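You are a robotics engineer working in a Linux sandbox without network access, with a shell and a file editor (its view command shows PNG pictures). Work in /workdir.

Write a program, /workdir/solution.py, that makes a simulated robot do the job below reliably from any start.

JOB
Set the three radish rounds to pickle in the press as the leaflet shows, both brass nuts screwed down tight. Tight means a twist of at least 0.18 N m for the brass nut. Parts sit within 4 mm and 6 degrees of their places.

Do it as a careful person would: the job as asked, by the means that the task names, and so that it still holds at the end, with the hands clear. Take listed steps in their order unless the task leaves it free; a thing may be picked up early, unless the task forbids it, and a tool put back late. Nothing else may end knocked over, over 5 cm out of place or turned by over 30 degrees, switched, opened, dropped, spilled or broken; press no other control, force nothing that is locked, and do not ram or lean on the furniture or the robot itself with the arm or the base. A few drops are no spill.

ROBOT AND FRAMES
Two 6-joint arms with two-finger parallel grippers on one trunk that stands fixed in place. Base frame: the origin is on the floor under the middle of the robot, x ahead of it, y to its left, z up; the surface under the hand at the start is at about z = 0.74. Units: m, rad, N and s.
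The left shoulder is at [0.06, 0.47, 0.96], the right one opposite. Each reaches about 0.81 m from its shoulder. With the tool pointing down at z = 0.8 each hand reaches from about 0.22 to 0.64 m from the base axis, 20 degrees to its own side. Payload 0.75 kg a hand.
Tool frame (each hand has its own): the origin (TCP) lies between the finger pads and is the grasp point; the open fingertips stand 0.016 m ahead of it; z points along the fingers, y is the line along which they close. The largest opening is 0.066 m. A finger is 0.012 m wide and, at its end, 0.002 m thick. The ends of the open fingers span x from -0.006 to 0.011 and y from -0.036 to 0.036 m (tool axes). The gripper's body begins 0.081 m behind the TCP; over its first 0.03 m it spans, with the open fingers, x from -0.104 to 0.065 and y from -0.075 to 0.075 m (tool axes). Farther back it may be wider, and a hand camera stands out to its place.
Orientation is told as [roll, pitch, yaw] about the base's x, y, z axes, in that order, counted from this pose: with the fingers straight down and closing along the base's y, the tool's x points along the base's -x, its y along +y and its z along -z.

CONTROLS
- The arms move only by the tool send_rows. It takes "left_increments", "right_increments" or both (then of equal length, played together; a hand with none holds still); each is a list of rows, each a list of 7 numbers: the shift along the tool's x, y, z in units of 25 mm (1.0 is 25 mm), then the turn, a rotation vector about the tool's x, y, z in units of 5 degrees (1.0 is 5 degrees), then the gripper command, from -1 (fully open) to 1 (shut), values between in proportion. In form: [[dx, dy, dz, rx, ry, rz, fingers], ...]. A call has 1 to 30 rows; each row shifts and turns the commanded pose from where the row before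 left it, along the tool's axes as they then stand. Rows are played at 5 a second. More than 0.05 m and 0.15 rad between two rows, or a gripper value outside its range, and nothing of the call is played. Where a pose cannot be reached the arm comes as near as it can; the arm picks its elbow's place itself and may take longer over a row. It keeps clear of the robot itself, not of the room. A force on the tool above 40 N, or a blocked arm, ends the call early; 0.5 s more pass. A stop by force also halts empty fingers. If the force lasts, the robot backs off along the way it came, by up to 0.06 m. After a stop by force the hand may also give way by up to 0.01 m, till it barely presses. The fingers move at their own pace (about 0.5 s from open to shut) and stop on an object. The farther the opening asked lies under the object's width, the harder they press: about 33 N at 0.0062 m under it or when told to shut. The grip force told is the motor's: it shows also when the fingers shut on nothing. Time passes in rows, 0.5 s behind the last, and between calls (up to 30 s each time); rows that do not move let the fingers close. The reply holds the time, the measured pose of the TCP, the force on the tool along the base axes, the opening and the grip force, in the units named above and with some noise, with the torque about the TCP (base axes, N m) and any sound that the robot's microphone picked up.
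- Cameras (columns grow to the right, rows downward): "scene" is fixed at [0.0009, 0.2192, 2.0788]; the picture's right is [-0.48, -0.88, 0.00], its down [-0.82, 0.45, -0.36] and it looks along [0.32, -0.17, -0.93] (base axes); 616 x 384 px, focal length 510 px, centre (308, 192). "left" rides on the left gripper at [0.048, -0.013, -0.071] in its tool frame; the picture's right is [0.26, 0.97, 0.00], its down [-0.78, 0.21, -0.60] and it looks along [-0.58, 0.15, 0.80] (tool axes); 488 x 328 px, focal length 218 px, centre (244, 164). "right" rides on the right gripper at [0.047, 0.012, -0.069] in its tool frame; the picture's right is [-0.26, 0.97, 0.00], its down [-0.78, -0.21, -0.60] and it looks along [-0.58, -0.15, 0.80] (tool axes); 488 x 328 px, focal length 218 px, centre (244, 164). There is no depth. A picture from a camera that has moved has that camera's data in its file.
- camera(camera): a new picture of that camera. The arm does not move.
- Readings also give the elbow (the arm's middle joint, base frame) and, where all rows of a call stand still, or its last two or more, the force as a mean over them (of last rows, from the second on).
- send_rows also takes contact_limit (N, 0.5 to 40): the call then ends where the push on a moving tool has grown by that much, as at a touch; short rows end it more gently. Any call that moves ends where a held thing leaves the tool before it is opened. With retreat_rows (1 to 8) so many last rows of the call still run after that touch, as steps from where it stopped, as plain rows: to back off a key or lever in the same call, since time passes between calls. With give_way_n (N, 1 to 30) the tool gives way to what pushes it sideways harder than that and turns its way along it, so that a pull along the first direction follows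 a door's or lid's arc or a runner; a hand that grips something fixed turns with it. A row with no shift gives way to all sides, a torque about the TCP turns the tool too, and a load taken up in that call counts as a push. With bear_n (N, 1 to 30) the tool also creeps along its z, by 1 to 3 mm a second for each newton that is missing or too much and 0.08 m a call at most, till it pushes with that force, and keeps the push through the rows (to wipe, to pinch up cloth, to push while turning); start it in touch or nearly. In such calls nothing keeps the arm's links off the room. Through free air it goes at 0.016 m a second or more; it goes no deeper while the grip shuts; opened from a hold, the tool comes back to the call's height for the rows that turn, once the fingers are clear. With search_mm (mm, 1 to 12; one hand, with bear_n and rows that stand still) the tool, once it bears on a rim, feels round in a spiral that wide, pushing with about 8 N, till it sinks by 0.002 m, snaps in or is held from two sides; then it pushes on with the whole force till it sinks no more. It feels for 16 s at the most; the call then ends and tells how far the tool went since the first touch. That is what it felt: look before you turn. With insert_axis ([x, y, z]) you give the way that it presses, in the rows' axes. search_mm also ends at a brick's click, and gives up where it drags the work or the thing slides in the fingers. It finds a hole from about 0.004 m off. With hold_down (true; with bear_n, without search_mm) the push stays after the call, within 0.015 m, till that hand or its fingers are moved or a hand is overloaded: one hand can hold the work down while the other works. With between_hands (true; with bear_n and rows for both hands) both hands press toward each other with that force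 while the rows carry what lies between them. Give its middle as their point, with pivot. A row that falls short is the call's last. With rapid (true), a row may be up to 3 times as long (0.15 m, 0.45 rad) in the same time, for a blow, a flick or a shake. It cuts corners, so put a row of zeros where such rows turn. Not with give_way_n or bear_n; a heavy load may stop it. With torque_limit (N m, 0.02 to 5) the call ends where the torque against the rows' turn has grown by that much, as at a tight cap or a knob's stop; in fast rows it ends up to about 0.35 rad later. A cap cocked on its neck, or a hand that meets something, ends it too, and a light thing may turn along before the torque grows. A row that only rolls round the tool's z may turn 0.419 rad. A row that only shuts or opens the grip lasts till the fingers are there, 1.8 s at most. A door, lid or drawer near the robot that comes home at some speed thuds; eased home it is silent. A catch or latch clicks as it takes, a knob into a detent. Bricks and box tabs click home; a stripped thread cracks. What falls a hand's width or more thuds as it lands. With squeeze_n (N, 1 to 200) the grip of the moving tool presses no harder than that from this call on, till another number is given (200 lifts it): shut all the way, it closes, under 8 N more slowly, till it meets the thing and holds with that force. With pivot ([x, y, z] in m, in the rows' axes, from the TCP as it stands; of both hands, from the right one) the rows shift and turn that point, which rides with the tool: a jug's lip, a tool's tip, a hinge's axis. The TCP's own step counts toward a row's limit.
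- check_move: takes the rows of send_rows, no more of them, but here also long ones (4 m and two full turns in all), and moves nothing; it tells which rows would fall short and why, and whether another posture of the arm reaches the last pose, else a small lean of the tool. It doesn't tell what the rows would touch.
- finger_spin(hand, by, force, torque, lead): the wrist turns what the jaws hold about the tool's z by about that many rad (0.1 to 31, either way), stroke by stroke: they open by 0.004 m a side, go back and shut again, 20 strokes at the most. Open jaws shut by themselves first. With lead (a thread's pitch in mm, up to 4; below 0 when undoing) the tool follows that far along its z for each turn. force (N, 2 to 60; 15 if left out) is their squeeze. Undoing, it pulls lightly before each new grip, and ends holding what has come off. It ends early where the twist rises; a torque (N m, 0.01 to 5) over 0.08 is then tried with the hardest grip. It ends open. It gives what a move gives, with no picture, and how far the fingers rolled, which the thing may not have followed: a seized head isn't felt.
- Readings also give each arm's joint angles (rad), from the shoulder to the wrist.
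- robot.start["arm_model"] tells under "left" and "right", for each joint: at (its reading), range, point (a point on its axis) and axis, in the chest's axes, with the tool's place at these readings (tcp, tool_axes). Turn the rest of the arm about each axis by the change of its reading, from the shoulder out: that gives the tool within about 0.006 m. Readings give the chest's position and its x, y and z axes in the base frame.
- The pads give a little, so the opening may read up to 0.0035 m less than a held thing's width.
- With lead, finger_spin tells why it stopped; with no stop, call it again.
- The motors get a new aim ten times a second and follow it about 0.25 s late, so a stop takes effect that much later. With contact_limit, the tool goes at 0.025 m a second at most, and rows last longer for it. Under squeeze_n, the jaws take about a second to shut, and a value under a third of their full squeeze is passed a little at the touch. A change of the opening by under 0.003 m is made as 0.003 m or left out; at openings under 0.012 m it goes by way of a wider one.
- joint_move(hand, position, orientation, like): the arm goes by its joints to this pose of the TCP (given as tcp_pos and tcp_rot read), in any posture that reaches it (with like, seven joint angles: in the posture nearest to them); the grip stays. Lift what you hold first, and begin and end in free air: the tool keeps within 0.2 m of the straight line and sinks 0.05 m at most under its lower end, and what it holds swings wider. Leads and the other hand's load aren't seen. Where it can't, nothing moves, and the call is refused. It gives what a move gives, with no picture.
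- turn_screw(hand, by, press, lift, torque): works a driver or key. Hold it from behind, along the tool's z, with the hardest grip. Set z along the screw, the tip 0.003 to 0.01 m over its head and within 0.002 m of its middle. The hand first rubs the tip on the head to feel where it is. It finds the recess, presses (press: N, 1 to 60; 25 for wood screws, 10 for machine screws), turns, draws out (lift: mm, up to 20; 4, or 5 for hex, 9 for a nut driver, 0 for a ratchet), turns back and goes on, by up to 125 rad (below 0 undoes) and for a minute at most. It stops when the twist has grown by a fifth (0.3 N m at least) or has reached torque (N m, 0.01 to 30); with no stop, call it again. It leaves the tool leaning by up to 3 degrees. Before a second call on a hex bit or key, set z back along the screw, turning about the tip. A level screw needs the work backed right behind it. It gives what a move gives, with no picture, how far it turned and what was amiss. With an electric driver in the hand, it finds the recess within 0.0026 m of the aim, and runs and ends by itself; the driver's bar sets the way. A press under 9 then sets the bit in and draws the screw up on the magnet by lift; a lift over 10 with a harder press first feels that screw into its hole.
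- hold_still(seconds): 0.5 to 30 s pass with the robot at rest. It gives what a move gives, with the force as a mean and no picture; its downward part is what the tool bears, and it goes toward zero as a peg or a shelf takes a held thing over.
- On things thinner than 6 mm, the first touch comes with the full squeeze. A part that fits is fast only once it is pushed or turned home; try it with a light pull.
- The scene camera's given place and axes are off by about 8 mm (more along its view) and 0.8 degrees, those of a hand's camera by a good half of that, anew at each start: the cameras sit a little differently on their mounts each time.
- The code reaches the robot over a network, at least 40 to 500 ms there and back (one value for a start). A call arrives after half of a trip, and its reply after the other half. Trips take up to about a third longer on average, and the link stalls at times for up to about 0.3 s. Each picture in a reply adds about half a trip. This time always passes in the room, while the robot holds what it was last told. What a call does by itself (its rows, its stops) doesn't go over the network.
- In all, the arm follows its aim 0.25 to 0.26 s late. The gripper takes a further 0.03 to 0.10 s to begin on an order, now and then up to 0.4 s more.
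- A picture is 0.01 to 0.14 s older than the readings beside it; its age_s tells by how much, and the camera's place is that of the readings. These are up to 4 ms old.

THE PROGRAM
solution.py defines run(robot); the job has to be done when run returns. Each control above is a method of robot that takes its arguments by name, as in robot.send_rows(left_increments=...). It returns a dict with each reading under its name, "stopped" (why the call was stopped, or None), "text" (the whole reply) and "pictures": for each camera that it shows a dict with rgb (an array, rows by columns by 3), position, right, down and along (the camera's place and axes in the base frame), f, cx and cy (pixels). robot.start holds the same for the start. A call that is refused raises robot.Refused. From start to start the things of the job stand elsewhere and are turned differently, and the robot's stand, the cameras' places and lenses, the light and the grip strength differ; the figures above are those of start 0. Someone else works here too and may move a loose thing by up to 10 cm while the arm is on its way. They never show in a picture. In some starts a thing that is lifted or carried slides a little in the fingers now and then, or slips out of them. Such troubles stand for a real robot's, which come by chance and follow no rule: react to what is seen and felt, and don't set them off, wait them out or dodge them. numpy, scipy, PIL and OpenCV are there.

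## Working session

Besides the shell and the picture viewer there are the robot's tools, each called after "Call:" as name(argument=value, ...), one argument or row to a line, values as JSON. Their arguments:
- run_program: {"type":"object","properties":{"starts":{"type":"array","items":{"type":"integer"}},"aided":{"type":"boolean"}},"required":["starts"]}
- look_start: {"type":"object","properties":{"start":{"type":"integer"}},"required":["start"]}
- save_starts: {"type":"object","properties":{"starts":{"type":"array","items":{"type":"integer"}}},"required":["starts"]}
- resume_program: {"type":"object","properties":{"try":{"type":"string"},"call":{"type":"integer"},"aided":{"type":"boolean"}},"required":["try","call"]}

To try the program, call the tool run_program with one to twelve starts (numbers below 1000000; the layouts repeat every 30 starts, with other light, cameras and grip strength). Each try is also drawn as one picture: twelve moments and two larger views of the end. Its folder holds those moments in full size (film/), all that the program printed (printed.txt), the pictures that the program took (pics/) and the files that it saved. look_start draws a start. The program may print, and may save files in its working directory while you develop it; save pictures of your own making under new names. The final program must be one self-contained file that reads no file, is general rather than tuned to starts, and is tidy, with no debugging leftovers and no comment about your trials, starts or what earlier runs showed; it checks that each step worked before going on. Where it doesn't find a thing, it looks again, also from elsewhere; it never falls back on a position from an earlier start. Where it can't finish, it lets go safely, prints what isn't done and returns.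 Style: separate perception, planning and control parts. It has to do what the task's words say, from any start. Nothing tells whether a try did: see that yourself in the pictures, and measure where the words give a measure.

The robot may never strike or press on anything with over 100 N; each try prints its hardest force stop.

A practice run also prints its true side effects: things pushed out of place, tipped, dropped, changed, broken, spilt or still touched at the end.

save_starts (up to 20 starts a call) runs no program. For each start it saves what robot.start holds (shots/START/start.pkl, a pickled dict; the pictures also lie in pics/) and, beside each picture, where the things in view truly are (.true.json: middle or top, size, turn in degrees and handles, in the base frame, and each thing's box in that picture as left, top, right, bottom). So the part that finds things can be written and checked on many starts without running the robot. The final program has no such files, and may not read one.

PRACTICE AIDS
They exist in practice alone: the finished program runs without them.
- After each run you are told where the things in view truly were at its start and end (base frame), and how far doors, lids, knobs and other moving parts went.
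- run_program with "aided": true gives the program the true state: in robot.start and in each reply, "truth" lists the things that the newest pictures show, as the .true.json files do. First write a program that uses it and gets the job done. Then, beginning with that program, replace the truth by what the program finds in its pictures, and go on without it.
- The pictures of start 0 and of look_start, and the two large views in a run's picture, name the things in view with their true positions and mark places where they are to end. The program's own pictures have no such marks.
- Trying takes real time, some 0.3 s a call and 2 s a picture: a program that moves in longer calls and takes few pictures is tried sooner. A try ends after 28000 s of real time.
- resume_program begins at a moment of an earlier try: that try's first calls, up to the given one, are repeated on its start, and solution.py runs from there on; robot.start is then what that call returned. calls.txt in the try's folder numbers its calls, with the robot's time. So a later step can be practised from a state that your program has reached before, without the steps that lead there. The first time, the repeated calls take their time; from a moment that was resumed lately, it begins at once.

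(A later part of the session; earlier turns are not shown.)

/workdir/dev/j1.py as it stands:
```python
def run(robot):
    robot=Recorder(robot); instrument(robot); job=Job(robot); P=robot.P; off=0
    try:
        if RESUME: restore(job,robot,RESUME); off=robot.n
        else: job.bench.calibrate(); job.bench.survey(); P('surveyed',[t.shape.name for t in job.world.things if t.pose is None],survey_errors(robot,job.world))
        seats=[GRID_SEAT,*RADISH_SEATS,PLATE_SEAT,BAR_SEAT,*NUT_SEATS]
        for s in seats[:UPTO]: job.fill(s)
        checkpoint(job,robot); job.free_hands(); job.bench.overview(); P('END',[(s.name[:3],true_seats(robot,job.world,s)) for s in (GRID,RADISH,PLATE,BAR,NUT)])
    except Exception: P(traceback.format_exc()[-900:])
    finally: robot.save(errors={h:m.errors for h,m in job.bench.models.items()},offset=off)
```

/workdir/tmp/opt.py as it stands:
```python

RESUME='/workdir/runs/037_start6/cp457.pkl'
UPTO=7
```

View /workdir/tmp/a.png

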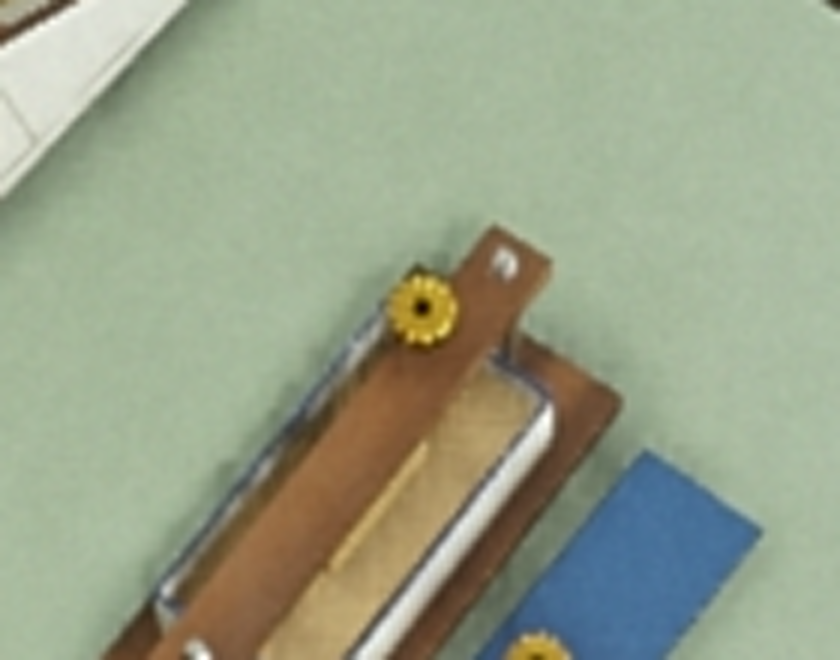

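```bash
cd /workdir && ls && wc -l src/* && cat dev/go.sh dev/build.sh && cat src/70_job*
```

```text
__pycache__
dev
pics
runs
shots
solution.py
src
start0
tmp
    16 src/00_head.py
   108 src/10_geometry.py
   190 src/20_parts.py
    90 src/21_robot.py
   237 src/30_fitting.py
   131 src/31_calibration.py
   286 src/32_survey.py
    67 src/40_poses.py
   121 src/41_room.py
    79 src/42_grips.py
   326 src/43_planner.py
   209 src/50_arm.py
   150 src/60_bench.py
   146 src/61_skills.py
   228 src/62_fitting_in.py
    72 src/70_job.py
  2456 total
#!/bin/bash
# go.sh [upto] [run call]
cd /workdir; R=None; [ -n "$2" ] && R="'/workdir/$(ls runs/$2*/cp$3.pkl)'"
printf "\nRESUME=$R\nUPTO=${1:-9}\n" > tmp/opt.py; dev/build.sh dev/rec.py tmp/opt.py dev/j1.py
#!/bin/bash
# usage: build.sh [dev file]  -> solution.py (src + optional dev tail)
cd /workdir; cat src/*.py "$@" > solution.py; python -m py_compile solution.py && wc -l solution.py


# ======================================================================================
# The job
# ======================================================================================

class Job:
    SKILLS = {Slide: slide, Centring: centre, Drag: drag, Tipping: tip_over, Tightening: screw_further}

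    def __init__(self, robot):
        self.bench = Bench(robot)
        self.world = self.bench.world
        self.planner = Planner(self.world, self.bench.models)

    def perform(self, move):
        if type(move) in self.SKILLS:
            self.SKILLS[type(move)](self.bench, move)
        elif move.seat is None:
            put_down(self.bench, pick(self.bench, move), move.target)
        else:
            install(self.bench, move)

    def free_hands(self):
        """Go up into free air, put down what is still held, and park."""
        bench = self.bench
        for hand, arm in bench.arms.items():
            if hand not in bench.parked:
                back_off(bench, arm)
                if arm.load:
                    put_down(bench, arm, self.planner.rest_for(arm))
        bench.park(*SIDE)

    def recover(self, why):
        for _ in range(4):
            print(f"Starting the step afresh: {why}.")
            for hand in set(SIDE) - self.bench.parked:
                self.planner.mishaps[hand].append(self.bench.arms[hand].tool)
            try:
                self.free_hands()
                return self.bench.survey()
            except Setback as setback:
                why = setback
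        raise why

    def fill(self, seat):
        for _ in range(24):
            if seat.name not in (other.name for other in open_seats(self.world)):
                return
            move = self.world.tub.pose is not None and self.planner.next_move(seat)
            try:
                if not move:
                    raise Setback(f"no way is seen to get {seat.name}")
                self.perform(move)
            except Setback as why:
                self.recover(why)
        raise Setback("a step has failed too often")

    def do(self):
        try:
            self.bench.calibrate()
            self.bench.survey()
            for seat in SEATS:
                self.fill(seat)
            print("The press is loaded and both nuts are tight.")
        except Setback as why:
            print(f"Stopping, since {why}. Not done: {'; '.join(s.name for s in open_seats(self.world))}.")
        with contextlib.suppress(Setback):
            self.free_hands()


def run(robot):
    Job(robot).do()
```

```bash
cd /workdir && dev/go.sh 9 && cat dev/rec.py dev/j1.py dev/sum.py && cat src/60_bench.py src/61_skills.py
```

```text
2563 solution.py

import pickle, time, traceback
MAX_SETBACKS=5
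np.set_printoptions(suppress=True,precision=1,linewidth=200)
class Recorder:
    def __init__(s,robot): s._r=robot; s.start=robot.start; s.Refused=robot.Refused; s.log=[('start',{},robot.start)]; s.out=open('dev.txt','w'); s.truth=robot.start.get('truth'); s.t=0; s.n=0; s.fits=[]
    def __getattr__(s,name):
        if name.startswith('__'): raise AttributeError(name)
        def call(**kw):
            rep=getattr(s._r,name)(**kw); s.n+=1; s.log.append((name,kw,{k:v for k,v in dict(rep).items() if k!='pictures' or name=='camera'})); s.truth=rep.get('truth') or s.truth; s.t=rep.get('t',s.t); return rep
        return call
    def P(s,*a): print(f'[{s.n} {s.t:.0f}s]',*a,file=s.out,flush=True)
    def save(s,**extra): pickle.dump(dict(log=s.log,fits=s.fits,**extra),open('log.pkl','wb'))
_SH={'press tub':TUB,'drain grid':GRID,'radish round':RADISH,'pressing plate':PLATE,'cross bar':BAR,'brass nut':NUT,'small cutting board':BOARD}
def instrument(robot):
    G=globals(); P=robot.P; old_fit=G['fit']
    def fit_(picture,shape,prior,cov,others=(),tries=3):
        s=old_fit(picture,shape,prior,cov,others,tries)
        if picture.rgb.shape[0]==328 and shape.name!='fingers' and abs(picture.place[2,3])>.1:
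            d=difference(prior,s.pose); tr=[t for t in robot.truth or [] if _SH.get(t['name']) is (NUT if 'nut' in shape.name else shape)]; e=''
            if tr:
                c=apply(s.pose,[0,0,shape.corners[:,2].max()/2]); t=min(tr,key=lambda t:np.linalg.norm(c-t['centre'])); e=f"err {(c-t['centre'])*1e3} yaw {math.degrees(wrap(yaw_of(s.pose)-math.radians(t['yaw']),math.pi)) if shape.symmetry else 0:.1f} tilt {math.degrees(tilt_of(s.pose)):.1f}/{t.get('tilt')}"
            robot.fits.append(dict(n=robot.n,place=picture.place,lens=picture.lens,blocked=np.packbits(picture.blocked),shape=shape.name,prior=prior,cov=cov,pose=s.pose,others=[(a.name,b) for a,b in others],truth=robot.truth))
            (shape is not FALLEN_NUT or s.support>.75) and P('   fit',shape.name[:5],f'{s.support:.2f}/{s.count:.0f}',d[:3]*1e3,np.degrees(d[3:]),e)
        return s
    G['fit']=fit_
    for name in ('settle','descend'):
        def wrapm(old,name=name):
            def f(self,goal,*a,**k):
                n=robot.n; r=old(self,goal,*a,**k); P('  ',name,self.hand[0],robot.n-n,np.array(self.miss(goal))*1e3,r.moment if r is not None else '',self.__dict__.pop('strides','')); return r
            return f
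        setattr(Arm,name,wrapm(getattr(Arm,name)))
    for name in ('roll',):
        def wrapm(old,name=name):
            def f(self,*a,**k):
                T=self.tool; r=old(self,*a,**k); (abs(a[0])>.1 and (a[0]<0 or not r)) or P('  ',name,round(a[0],2),'moved',(self.tool-T)[:3,3]*1e3,'q6',round(self.rolled,2),'lag',round(SIDE[self.hand]*joints_for(self.hand,self.command)[5]-self.rolled,3),'F',self.reply[self.hand+'_ft_force'],'M',self.reply[self.hand+'_moment'][2],'open',round(self.opening*1e3,1),'|',(self.reply['stopped'] or '')[:90],[l for l in self.reply['text'].split('\n') if 'heard' in l],'| true',true_nuts(robot)); return r
            return f
        setattr(Arm,name,wrapm(getattr(Arm,name)))
    old_pr=Arm.press
    def pr(self,path,start=None):
        r=old_pr(self,path,start)
        if start is not None: self.strides=self.__dict__.get('strides','')+f" {np.linalg.norm((self.tool-forward(self.hand,path[-1]))[:2,3])*1e3:.1f}/{self.borne:.0f}"
        return r
    Arm.press=pr
    old_h=G['hole_heights']
    def hh(b,a): r=old_h(b,a); P('   holes',np.array(r)*1e3,[(apply(inverse(b.world.tub.pose)@a.load.pose@p,[0,0,0])*1e3)[:2] for p in POST_PLACES]); return r
    G['hole_heights']=hh
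    old_w=G['wring']
    def wr(a): r=old_w(a); P('wrung',round(r,2)); return r
    G['wring']=wr
    old_r=Job.recover
    def recover(self,why): P('SETBACK',why); robot.setbacks=getattr(robot,'_r') and robot.__dict__.get('setbacks',0)+1; assert robot.setbacks<=MAX_SETBACKS; old_r(self,why)
    Job.recover=recover
    old_f=Arm.set_fingers
    def sf(self,o,**k):
        n=robot.n; old_f(self,o,**k)
        if robot.n>n and o<.066: P('   fingers',round(o*1e3),'->',round(self.opening*1e3,1),self.reply[self.hand+'_gripper_force'])
    Arm.set_fingers=sf
    old_p=Job.perform
    def perform(self,m):
        checkpoint(self,robot)
        if isinstance(m,Carry): P('CARRY',m.thing.shape.name,m.hand,'lean',round(math.degrees(math.asin(-m.grip[2,0]))),'merit',round(m.merit,1),m.thing.position[:2]*1e3,'->',m.seat.name if m.seat else m.target[:2,3]*1e3)
        elif isinstance(m,Tightening): P('TIGHTEN',m.hand)
        elif isinstance(m,Tipping): P('TIP',m.thing.shape.name,m.hand,round(m.merit,1),m.thing.position[:2]*1e3,'->',m.target[:2,3]*1e3)
        elif isinstance(m,Slide): P('SLIDE',m.thing.shape.name,m.hand,round(math.degrees(math.acos(-m.press[2,2]))),m.thing.position[:2]*1e3,m.shift[:2]*1e3)
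        elif isinstance(m,Centring): P('CENTRE',m.hand,round(math.degrees(math.acos(-m.press[2,2]))),m.seat.name,apply(inverse(self.world.tub.pose),m.thing.position)*1e3)
        else: P('DRAG',m.hand,m.shift[:2]*1e3)
        old_p(self,m)
        if isinstance(m,(Carry,Centring)) and m.seat and m.thing.seat is not None: P('  SEAT est',(m.thing.seat-m.seat.pose)[:3,3]*1e3,'true',true_seats(robot,self.world,m.thing.shape))
    Job.perform=perform
def true_seats(robot,W,shape):
    tub=[t for t in robot.truth or [] if t['name']=='press tub']
    if not tub: return None
    y=math.radians(tub[0]['yaw']); y+=math.pi*(math.cos(y-yaw_of(W.tub.pose))<0); V=inverse(flat_pose(*tub[0]['centre'][:2],y))
    return [((apply(V,t['centre'])-[0,0,shape.size[2]/2])*1e3,t.get('tilt')) for t in robot.truth if _SH.get(t['name']) is shape and np.linalg.norm(apply(V,t['centre'])[:2]/[.125,.05])<1]
def survey_errors(robot,W):
    return [round(min([np.linalg.norm(t.position[:2]-u['centre'][:2])*1e3 for u in robot.truth or [] if _SH.get(u['name']) is t.shape],default=-1)) for t in W.things if t.pose is not None]
def true_nuts(robot):
    tub=[t for t in robot.truth or [] if t['name']=='press tub']
    return tub and [((np.array(t['centre'])-[*tub[0]['centre'][:2],.749])*1e3,t['yaw'],t.get('tilt')) for t in robot.truth if t['name']=='brass nut' and t['centre'][2]>.8]+[tub[0]['yaw']]+[(t['foot_top_z'],t['tilt']) for t in robot.truth if t['name']=='cross bar']
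def checkpoint(job,robot):
    b=job.bench; W=b.world
    pickle.dump(dict(arms={h:{k:(v and tuple(v) if k=='shot' else v if k not in('load',) else v and W.things.index(v)) for k,v in a.__dict__.items() if k not in('robot','model','reply')} for h,a in b.arms.items()},errors={h:m.errors for h,m in b.models.items()},
        things=[(t.pose,t.seat) for t in W.things],extra=[{k:v for k,v in t.__dict__.items() if k not in('shape','kind','pose','seat')} for t in W.things],shapes=[t.shape.name for t in W.things],planner={k:v for k,v in job.planner.__dict__.items() if k not in('world','models')},bare=W.bare,clutter=W.clutter,parked=b.parked,correction=b.correction,board_moved=job.planner.board_moved,n=robot.n),open(f'cp{robot.n}.pkl','wb'))
def restore(job,robot,path):
    d=pickle.load(open(path,'rb')); b=job.bench; W=b.world
    for h,a in b.arms.items():
        a.__dict__.update(d['arms'][h]); a.model.errors=d['errors'][h]; a.shot=Shot(*a.shot)
        if a.load is not None: a.load=W.things[a.load]
    for t,(p,s) in zip(W.things,d['things']): t.pose,t.seat=p,s
    for t,e in zip(W.things,d.get('extra',[])): t.__dict__.update(e)
    for t,n in zip(W.things,d.get('shapes',[])): t.shape={s.name:s for s in GRIPS}.get(n,t.shape)
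    job.planner.__dict__.update(d.get('planner',{}))
    W.bare,W.clutter,b.parked,b.correction,job.planner.board_moved=d['bare'],d['clutter'],d['parked'],d['correction'],d['board_moved']; robot.n=d['n']
def run(robot):
    robot=Recorder(robot); instrument(robot); job=Job(robot); P=robot.P; off=0
    try:
        if RESUME: restore(job,robot,RESUME); off=robot.n
        else: job.bench.calibrate(); job.bench.survey(); P('surveyed',[t.shape.name for t in job.world.things if t.pose is None],survey_errors(robot,job.world))
        seats=[GRID_SEAT,*RADISH_SEATS,PLATE_SEAT,BAR_SEAT,*NUT_SEATS]
        for s in seats[:UPTO]: job.fill(s)
        checkpoint(job,robot); job.free_hands(); job.bench.overview(); P('END',[(s.name[:3],true_seats(robot,job.world,s)) for s in (GRID,RADISH,PLATE,BAR,NUT)])
    except Exception: P(traceback.format_exc()[-900:])
    finally: robot.save(errors={h:m.errors for h,m in job.bench.models.items()},offset=off)
import sys,glob,re
# sum.py RUN... : one block per try with the moves, setbacks and seat errors
for run in sys.argv[1:]:
  for f in sorted(glob.glob(f'/workdir/runs/{run}*/dev.txt')):
    L=open(f).read().split('\n'); out=[]
    for l in L:
        m=re.match(r'\[(\d+) (\d+)s\] (.*)',l)
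        if not m:
            if l.strip() and l[0]!=' ' and 'During' not in l and 'Traceback' not in l: out.append('\n  !'+l[:100])
            continue
        n,t,b=m.groups(); w=b.split()
        if w[0]=='CARRY': out.append(f'{n}:{w[1][:3]}{"" if "->" in b and "[" not in b.split("->")[1] else ">"}')
        elif w[0] in('SLIDE',): out.append(f'{n}:slide-{w[1][:3]}')
        elif w[0] in('TIP','TIGHTEN'): out.append(f'{n}:{w[0]}')
        elif w[0]=='CENTRE': out.append(f'{n}:CENTRE')
        elif w[0]=='DRAG': out.append(f'{n}:drag')
        elif w[0]=='SETBACK': out.append(f'\n  **{n} {b[8:120]}**')
        elif w[0]=='surveyed': out.append(b)
        elif w[0]=='END': out.append(f'\n  END {t}s '+re.sub(r'\s+',' ',re.sub(r"array|[\[\](),']",' ',b[4:])))
        elif w[0]=='wrung': out.append(f'M{w[1]}')
        elif w[0]=='Traceback': out.append('\n  !'+b)
    print(f.split('/')[-2],*out)


# ======================================================================================
# Control: moving about the table and looking at it
# ======================================================================================

class Bench:
    """Both arms, of which one works at a time, and what the cameras tell of the table."""

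    # Swing and lean (degrees) and distance of the views from which an arm is calibrated.
    CALIBRATION_VIEWS = ((90, 45, 0.42), (-60, 45, 0.42), (-80, 15, 0.25), (110, 15, 0.25))
    # Places on a hand's own side, and its swing, from which the table is searched.
    SCAN_VIEWS = ((0.45, 0.3, 0), (0.58, 0.08, -60), (0.58, 0.08, 90), (0.35, 0.08, 0))

    def __init__(self, robot):
        self.robot, self.world = robot, World()
        self.arms = {hand: Arm(robot, hand) for hand in SIDE}
        self.models = {hand: arm.model for hand, arm in self.arms.items()}
        self.parked, self.correction = set(), np.eye(4)

    def travel(self, arm, goal):
        arm.follow(route(arm.model, Terrain(self.world, arm.load), moving_points(arm), arm.tool,
                         within_reach(arm.model, goal), 0.025 if arm.load else 0.04))

    def park(self, *hands):
        for hand in sorted(set(hands) - self.parked):
            if self.world.clutter is not None:
                self.travel(self.arms[hand], park_pose(hand))
            self.arms[hand].jump(park_pose(hand))
            self.parked.add(hand)

    def use(self, hand):
        self.park(*(other for other in SIDE if other != hand))
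        self.parked.discard(hand)
        return self.arms[hand]

    def overview(self):
        self.park(*SIDE)
        return self.robot.camera(camera="scene")["pictures"]["scene"]

    def _calibrate(self, swung):
        """One round of views; tells whether they showed enough, with the tub standing still."""
        world, record = self.world, self.overview()
        world.tub.pose = None
        world.search(scene_picture(record), [world.tub])
        self.scan([world.tub])
        if world.tub.pose is None:
            return False
        calibration = Calibration(self.models, world.tub.pose)
        for hand in SIDE:
            arm, shots = self.use(hand), []
            for swing, lean, distance in self.CALIBRATION_VIEWS:
                shots.append(self.glance(arm, world.tub.position + 0.04 * UP, swing + swung, lean, distance))
            if not calibration.add_fingers(shots) or sum(calibration.add(shot, TUB, 0.55) for shot in shots) < 3:
                return False
        self.correction, later = (scene_correction(r, world.tub.pose, calibration.tub)
                                  for r in (record, self.overview()))
        world.place(world.tub, calibration.tub)
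        return np.abs(apply((later - self.correction) @ calibration.tub, TUB.corners))[:, :2].max() < 0.005

    def calibrate(self):
        if not any(self._calibrate(swung) for swung in (0, -15, 15, -30)):
            raise Setback("the cameras do not show the tub well enough")

    def glance(self, arm, point, swing, lean, distance):
        """A shot of a point from well above all that stands on the table."""
        view = view_pose(arm.hand, point, *np.radians([swing, lean]), distance)
        arm.follow(joint_path(arm.true_joints, joints_for(arm.hand, within_reach(arm.model, view)), 0.04))
        return arm.shoot()

    def scan(self, wanted):
        """Search with the hands' cameras for those things that have no pose yet."""
        for hand, (ahead, aside, swing) in itertools.product(SIDE, self.SCAN_VIEWS):
            if any(thing.pose is None for thing in wanted):
                arm = self.use(hand)
                shot = self.glance(arm, np.array([ahead, -aside * SIDE[hand], TABLE_Z]), swing, 25, 0.36)
                self.world.search(arm.model.picture(shot), wanted)
        self.park(*SIDE)

    def survey(self):
        """Find everything that is not yet in the tub afresh."""
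        world, picture = self.world, scene_picture(self.overview(), self.correction)
        world.renew(picture)
        self.scan(world.missing())
        world.chart(picture)

    def picture(self, arm, widths=(0.25, 1.0, 2.5)):
        """A picture from the hand; what the hand holds is placed in it."""
        picture = arm.model.picture(arm.shoot())
        if arm.load:
            tool, thing = picture.place @ inverse(arm.model.mount), arm.load
            sighting = fit_in_hand(picture, thing.shape, tool, arm.hold, widths)
            if sighting.support < 0.3:
                raise Setback(f"the {thing.shape.name} has shifted in the fingers")
            thing.pose, arm.hold = sighting.pose, inverse(tool) @ sighting.pose
        return picture

    def locate(self, picture, thing, doubt, trust=0, least=12):
        """Correct the pose of a thing that lies about where it is expected.

        The pose that it has counts for as much as trust edge points; least of them have to show.
        """
        sighting = fit(picture, thing.shape, thing.pose, doubt, self.world.others(thing))
        if sighting.support < 0.5 or sighting.count < least:
            if thing is not self.world.tub:
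                thing.lose()
            raise Setback(f"the {thing.shape.name} is not where it was")
        self.world.place(thing, blend(sighting.pose, thing.pose, trust / (1 + trust + sighting.count)))

    @staticmethod
    def trust(arm):
        """A broad load hides most of the tub, so what the empty hand saw of it keeps its weight."""
        return 100 if arm.load and arm.load.shape in BROAD else 0

    def look(self, arm, thing, near, focus=np.eye(4)):
        """Find a thing from the place round this tool pose that shows it best; returns the picture."""
        if not self.trust(arm):
            self.world.lay_flat(thing)
        self.travel(arm, vantage(self.world, arm, thing, near, focus))
        picture = self.picture(arm)
        if thing.kind is NUT:
            self.check_side(picture, thing)
        self.locate(picture, thing, resting_doubt(thing.shape, 6, 4), self.trust(arm))
        return picture

    def check_side(self, picture, nut):
        """A nut that has fallen may lie on any side."""
        shape, sighting = fit_nut(picture, nut.pose, self.world.others(nut))
        if sighting.support > 0.6 and (shape is not nut.shape or abs(difference(nut.pose, sighting.pose)[5]) > 0.2):
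            nut.shape, nut.pose = shape, sighting.pose
            raise Setback("the nut does not lie as was thought")

    def inspect(self, arm, thing, near, doubt):
        """Measure, with an empty hand, where a thing lies in the tub; unseen, it counts as loose."""
        world, tub = self.world, self.world.tub
        arm.set_fingers(FULL_OPENING)
        picture = self.look(arm, tub, near, inverse(tub.pose) @ thing.pose)
        if len(telling_edges(picture, thing.shape, thing.pose, world.others(thing))) < 30:
            self.travel(arm, vantage(world, arm, thing, near, np.eye(4)))
            picture = self.picture(arm)
        thing.seat = None
        self.locate(picture, thing, doubt)
        world.put(thing, inverse(tub.pose) @ thing.pose)

    def look_again(self, arm, thing, shift_mm=1.5):
        """Refine a pose that was just found, if enough of the thing shows from here."""
        picture = self.picture(arm)
        if len(telling_edges(picture, thing.shape, thing.pose, self.world.others(thing))) >= 25:
            doubt = (shift_mm / 1.5) ** 2 * resting_doubt(thing.shape, 1.5, 0.6)
            self.locate(picture, thing, doubt, self.trust(arm), least=0)


# ======================================================================================
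# Control: carrying, sliding and drawing things
# ======================================================================================

def approach(bench, arm, thing, local, clearance):
    """Bring the open hand over its pose along the thing's axes, by sight; returns that pose."""
    arm.set_fingers(FULL_OPENING)
    bench.look(arm, thing, raised(upright(thing.pose) @ local, clearance))
    hover = within_reach(arm.model, raised(upright(thing.pose) @ local, clearance))
    bench.travel(arm, hover)
    arm.settle(hover, 0.003, 0.005, 0.03)
    bench.look_again(arm, thing)
    return upright(thing.pose) @ local


def grasp(arm, goal, grips, opening):
    """Go down round the thing and close on it."""
    arm.set_fingers(opening)
    arm.settle(raised(goal, arm.miss(goal)[1]), 0.002, 0.005)
    arm.descend(goal, stride=0.012)
    if arm.miss(goal)[1] > 0.008:
        raise Setback("the fingers came down on something")
    arm.set_fingers(0.0, squeeze_n=grips.squeeze)
    if abs(arm.opening - grips.width) > 0.005:
        raise Setback("the fingers did not close on the part")


def rise(arm, height):
    """Straight up, as far as the reach allows; a push that the arm has built up is let go first."""
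    arm.relax()
    arm.move(within_reach(arm.model, raised(arm.tool, height)), 0.01)


def back_off(bench, arm):
    """Up into free air; a load that has slipped out or is caught is left behind."""
    if arm.load:
        with contextlib.suppress(Setback):
            rise(arm, 0.06)
            if arm.opening > 0.4 * GRIPS[arm.load.shape].width:
                return
        lost, arm.load = arm.load, None
        lost.pose = arm.tool @ arm.hold
        bench.world.lay_flat(lost)
    arm.set_fingers(arm.opening + 0.006)
    rise(arm, 0.06)
    arm.set_fingers(FULL_OPENING)


def depth_of(shape, grip):
    """How far the fingertips reach below the thing's top."""
    return shape.size[2] - apply(grip, [0, 0, FINGERTIP])[2] + 0.004


def pick(bench, carry):
    thing, arm = carry.thing, bench.use(carry.hand)
    thing.pose = thing.pose @ carry.turn
    goal = approach(bench, arm, thing, carry.grip, depth_of(thing.shape, carry.grip) + 0.012)
    grasp(arm, goal, GRIPS[thing.shape], carry.opening)
    arm.load, arm.hold, thing.seat = thing, inverse(arm.tool) @ thing.pose, None
    arm.hold[1, 3] = inverse(carry.grip)[1, 3]
    rise(arm, 0.025)
    bench.picture(arm, widths=(1.0, 2.5))
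    return arm


def release(arm, gap):
    """Open a little; tells how far the fingers have to rise to be clear of the thing."""
    thing, depth = arm.load, depth_of(arm.load.shape, inverse(arm.hold))
    thing.pose, arm.load = arm.tool @ arm.hold, None
    arm.set_fingers(GRIPS[thing.shape].width + gap)
    return depth


def lower_on_table(bench, arm, target):
    thing = arm.load
    bench.travel(arm, raised(target @ inverse(arm.hold), 0.03))
    bench.picture(arm)
    goal = target @ inverse(arm.hold)
    arm.move(raised(goal, 0.012))
    if arm.land(goal, 0.006, beyond=0.016) > 0.011:
        raise Setback(f"something lies where the {thing.shape.name} is to be put down")
    rise(arm, release(arm, 0.014) + 0.03)
    arm.set_fingers(FULL_OPENING)


def put_down(bench, arm, target):
    thing = arm.load
    lower_on_table(bench, arm, target)
    thing.stopovers += 1
    bench.world.lay_flat(thing)
    bench.locate(bench.picture(arm), thing, resting_doubt(thing.shape, 4, 3))


def tip_over(bench, plan):
    """Put a toppled nut down so steeply that it falls on its next side; the next look checks that."""
    nut = plan.thing
    lower_on_table(bench, pick(bench, plan), plan.target @ tipped(nut.shape))
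    nut.shape, nut.pose = FALLEN_NUT if nut.shape is UPTURNED_NUT else NUT, plan.target


def haul(arm, start, shift):
    """Draw something along; the aim leads by as much as friction needs."""
    goal, aim = shifted(start, shift), start
    near = min(0.003, 0.2 * np.linalg.norm(shift))
    for _ in range(6):
        rest = (goal - arm.tool)[:3, 3] * [1, 1, 0]
        if rest @ unit(shift) < near or np.linalg.norm((aim - arm.tool)[:2, 3]) > 0.06:
            break
        arm.push(shifted(aim, rest), 0.008, aim)
        aim = shifted(aim, rest)
    arm.relax()


def rub(arm, thing, press, shift):
    """Press shut fingertips on the thing and take it along."""
    arm.set_fingers(0.0, squeeze_n=200)
    press = raised(press, arm.land(press, 0.008, beyond=0.016))
    arm.push(raised(press, -0.011))
    haul(arm, raised(press, -0.011), shift)
    thing.pose = shifted(thing.pose, (arm.tool - press)[:3, 3] * [1, 1, 0])
    rise(arm, 0.05)


def slide(bench, plan):
    thing, arm = plan.thing, bench.use(plan.hand)
    rub(arm, thing, approach(bench, arm, thing, inverse(upright(thing.pose)) @ plan.press, 0.02), plan.shift)
    bench.survey()


def drag(bench, plan):
    """Take the tub by a post and draw it along."""
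    tub, arm = bench.world.tub, bench.use(plan.hand)
    local = plan.post @ plan.grip
    goal = approach(bench, arm, tub, local, depth_of(TUB, local) + 0.012)
    grasp(arm, goal, GRIPS[POST], GRIPS[POST].width + 0.016)
    start = arm.tool
    haul(arm, start, plan.shift)
    post = (tub.pose @ plan.post + arm.tool - start)[:2, 3]
    along = unit(post - (tub.pose @ inverse(plan.post))[:2, 3]) * np.sign(plan.post[0, 3])
    bench.world.place(tub, flat_pose(*(post - along * plan.post[0, 3]), math.atan2(*along[::-1])))
    arm.set_fingers(GRIPS[POST].width + 0.016)
    rise(arm, depth_of(TUB, local) + 0.03)
    arm.set_fingers(FULL_OPENING)
    bench.locate(bench.picture(arm), tub, resting_doubt(TUB, 8, 5))
```

Call:
run_program(
  starts=[7,9,10,11],
  aided=true,
)

```text
start 7: the program ran to its end; ended at 1035 s after 559 calls; force stops 0; side effects: none; picture: runs/039_start7/film.png
truly, at the start (base frame, m): radish round middle [0.344, 0.228, 0.751], turned -60.0 degrees; radish round middle [0.309, 0.087, 0.751], turned 22.0 degrees; radish round middle [0.298, -0.191, 0.751], turned -10.0 degrees; press tub middle [0.484, 0.046, 0.799], turned -92.0 degrees; drain grid middle [0.51, 0.318, 0.751], turned -12.0 degrees; pressing plate middle [0.644, 0.158, 0.76], turned -84.0 degrees; cross bar middle [0.497, -0.12, 0.748], turned 0.0 degrees; brass nut middle [0.612, -0.18, 0.749], turned -70.0 degrees; brass nut middle [0.494, -0.202, 0.749], turned 82.0 degrees; small cutting board middle [0.372, 0.07, 0.743], turned -90.0 degrees; noodle chute middle [0.497, 0.448, 0.764], turned 180.0 degrees; noodle chute middle [0.497, 0.518, 0.764], turned 180.0 degrees; thumb nut middle [0.437, -0.43, 0.75], turned -90.0 degrees
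truly, at the end (base frame, m): press tub middle [0.473, 0.011, 0.799], turned -90.0 degrees; pressing plate middle [0.475, 0.01, 0.809], turned -90.0 degrees; cross bar middle [0.473, 0.012, 0.838], turned -90.0 degrees; brass nut middle [0.473, 0.119, 0.855], turned -132.0 degrees; brass nut middle [0.474, -0.097, 0.855], turned 4.0 degrees; short post middle [0.367, 0.662, 0.771], turned -90.0 degrees; short post middle [0.412, 0.662, 0.771], turned -90.0 degrees; medium post middle [0.457, 0.662, 0.791], turned -90.0 degrees; thumb nut middle [0.437, -0.51, 0.75], turned -90.0 degrees; medium post middle [0.502, 0.662, 0.791], turned -90.0 degrees; noodle chute middle [0.497, 0.588, 0.764], turned 180.0 degrees; tall post middle [0.547, 0.662, 0.811], turned -90.0 degrees; thumb nut middle [0.437, -0.43, 0.75], turned -90.0 degrees; noodle chute middle [0.497, 0.518, 0.764], turned 180.0 degrees; post rack middle [0.502, 0.662, 0.751], turned -90.0 degrees; noodle chute middle [0.497, 0.448, 0.764], turned 180.0 degrees

start 9: the program ran to its end; ended at 1068 s after 565 calls; force stops 0; side effects: pp nut0 on the floor; picture: runs/039_start9/film.png
truly, at the start (base frame, m): radish round middle [0.605, 0.203, 0.751], turned -29.0 degrees; radish round middle [0.306, 0.236, 0.751], turned 148.0 degrees; radish round middle [0.44, -0.188, 0.751], turned -16.0 degrees; press tub middle [0.486, 0.091, 0.799], turned -92.0 degrees; drain grid middle [0.474, 0.315, 0.751], turned 10.0 degrees; pressing plate middle [0.62, 0.057, 0.76], turned -94.0 degrees; cross bar middle [0.503, -0.077, 0.748], turned 180.0 degrees; brass nut middle [0.542, -0.234, 0.749], turned -117.0 degrees; brass nut middle [0.313, -0.115, 0.749], turned -118.0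 degrees; small cutting board middle [0.372, 0.07, 0.743], turned -90.0 degrees
truly, at the end (base frame, m): press tub middle [0.474, 0.012, 0.799], turned -91.0 degrees; pressing plate middle [0.474, 0.013, 0.809], turned -91.0 degrees; cross bar middle [0.474, 0.011, 0.838], turned -91.0 degrees; brass nut middle [0.372, 0.223, 0.749], turned -60.0 degrees; small cutting board middle [0.373, 0.072, 0.743], turned -90.0 degrees; leaflet middle [0.789, 0.115, 0.873], turned -92.0 degrees; thumb nut middle [0.437, -0.51, 0.75], turned -90.0 degrees; thumb nut middle [0.437, -0.43, 0.75], turned -90.0 degrees; noodle chute middle [0.497, 0.448, 0.764], turned -180.0 degrees
Starting the step afresh: the nut is not between the fingers.
Starting the step afresh: the fingers did not close on the part.
Starting the step afresh: the nut does not lie as was thought.
Starting the step afresh: the nut is not where it was.
Starting the step afresh: the nut is not where it was.

start 10: the program ran to its end; ended at 1461 s after 953 calls; force stops 0; side effects: none; picture: runs/039_start10/film.png
truly, at the start (base frame, m): radish round middle [0.346, 0.09, 0.754], turned -86.0 degrees; radish round middle [0.318, -0.011, 0.754], turned 176.0 degrees; radish round middle [0.391, -0.199, 0.751], turned -50.0 degrees; press tub middle [0.497, -0.08, 0.799], turned -90.0 degrees; drain grid middle [0.589, 0.128, 0.751], turned 175.0 degrees; pressing plate middle [0.623, -0.1, 0.76], turned -90.0 degrees; cross bar middle [0.445, -0.286, 0.748], turned -3.0 degrees; brass nut middle [0.514, -0.354, 0.749], turned 52.0 degrees; brass nut middle [0.613, -0.333, 0.749], turned -97.0 degrees; small cutting board middle [0.365, -0.027, 0.743], turned -103.0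 degrees; thumb nut middle [0.437, -0.58, 0.75], turned -90.0 degrees; fan guard middle [0.607, -0.595, 0.774], turned -90.0 degrees
truly, at the end (base frame, m): press tub middle [0.465, -0.009, 0.799], turned -88.0 degrees; drain grid middle [0.467, -0.011, 0.774], turned 92.0 degrees; pressing plate middle [0.466, -0.009, 0.809], turned -89.0 degrees; cross bar middle [0.466, -0.008, 0.838], turned 92.0 degrees; brass nut middle [0.468, -0.117, 0.855], turned -112.0 degrees; brass nut middle [0.462, 0.099, 0.855], turned 107.0 degrees; short post middle [0.367, 0.512, 0.771], turned -90.0 degrees; short post middle [0.412, 0.512, 0.771], turned -90.0 degrees; medium post middle [0.457, 0.512, 0.791], turned -90.0 degrees; thumb nut middle [0.437, -0.58, 0.75], turned -90.0 degrees; thumb nut middle [0.437, -0.66, 0.75], turned -90.0 degrees; medium post middle [0.502, 0.512, 0.791], turned -90.0 degrees; tall post middle [0.547, 0.512, 0.811], turned -90.0 degrees; post rack middle [0.502, 0.512, 0.751], turned -90.0 degrees; noodle chute middle [0.497, 0.438, 0.764], turned 180.0 degrees; tall post middle [0.592, 0.512, 0.811], turned -90.0 degrees
Starting the step afresh: the right arm stopped short (stopped in row 4 (right hand): the held thing left the tool; the commanded pose is now the measured one).

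start 11: the program ran to its end; ended at 1054 s after 565 calls; force stops 0; side effects: pp nut1 on the floor; picture: runs/039_start11/film.png
truly, at the start (base frame, m): radish round middle [0.298, 0.001, 0.751], turned -2.0 degrees; radish round middle [0.349, 0.075, 0.755], turned -117.0 degrees; radish round middle [0.41, -0.258, 0.751], turned 70.0 degrees; press tub middle [0.505, 0.002, 0.799], turned -91.0 degrees; drain grid middle [0.431, 0.252, 0.751], turned 173.0 degrees; pressing plate middle [0.635, -0.029, 0.76], turned -92.0 degrees; cross bar middle [0.604, -0.293, 0.748], turned 55.0 degrees; brass nut middle [0.404, -0.165, 0.749], turned -68.0 degrees; brass nut middle [0.643, -0.15, 0.749], turned 0.0 degrees; small cutting board middle [0.386, -0.022, 0.743], turned -93.0 degrees; noodle chute middle [0.497, 0.348, 0.764], turned 180.0 degrees; thumb nut middle [0.437, -0.53, 0.75], turned -90.0 degrees; noodle chute middle [0.497, 0.418, 0.764], turned 180.0 degrees
truly, at the end (base frame, m): press tub middle [0.475, 0.001, 0.799], turned -90.0 degrees; pressing plate middle [0.475, 0.001, 0.809], turned -90.0 degrees; cross bar middle [0.476, 0.002, 0.838], turned 90.0 degrees; brass nut middle [0.474, -0.107, 0.855], turned 180.0 degrees; short post middle [0.367, 0.562, 0.771], turned -90.0 degrees; short post middle [0.412, 0.562, 0.771], turned -90.0 degrees; medium post middle [0.457, 0.562, 0.791], turned -90.0 degrees; thumb nut middle [0.437, -0.61, 0.75], turned -90.0 degrees; thumb nut middle [0.437, -0.53, 0.75], turned -90.0 degrees; medium post middle [0.502, 0.562, 0.791], turned -90.0 degrees; tall post middle [0.547, 0.562, 0.811], turned -90.0 degrees; post rack middle [0.502, 0.562, 0.751], turned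 -90.0 degrees; noodle chute middle [0.497, 0.488, 0.764], turned 180.0 degrees; tall post middle [0.592, 0.562, 0.811], turned -90.0 degrees; noodle chute middle [0.497, 0.418, 0.764], turned 180.0 degrees; riser pipe middle [0.637, 0.562, 0.833], turned -90.0 degrees
Starting the step afresh: the nut is not between the fingers.
Starting the step afresh: the fingers did not close on the part.
Starting the step afresh: the nut is not where it was.
Starting the step afresh: no way is seen to get nut 2 screwed tight.
Starting the step afresh: no way is seen to get nut 2 screwed tight.
```

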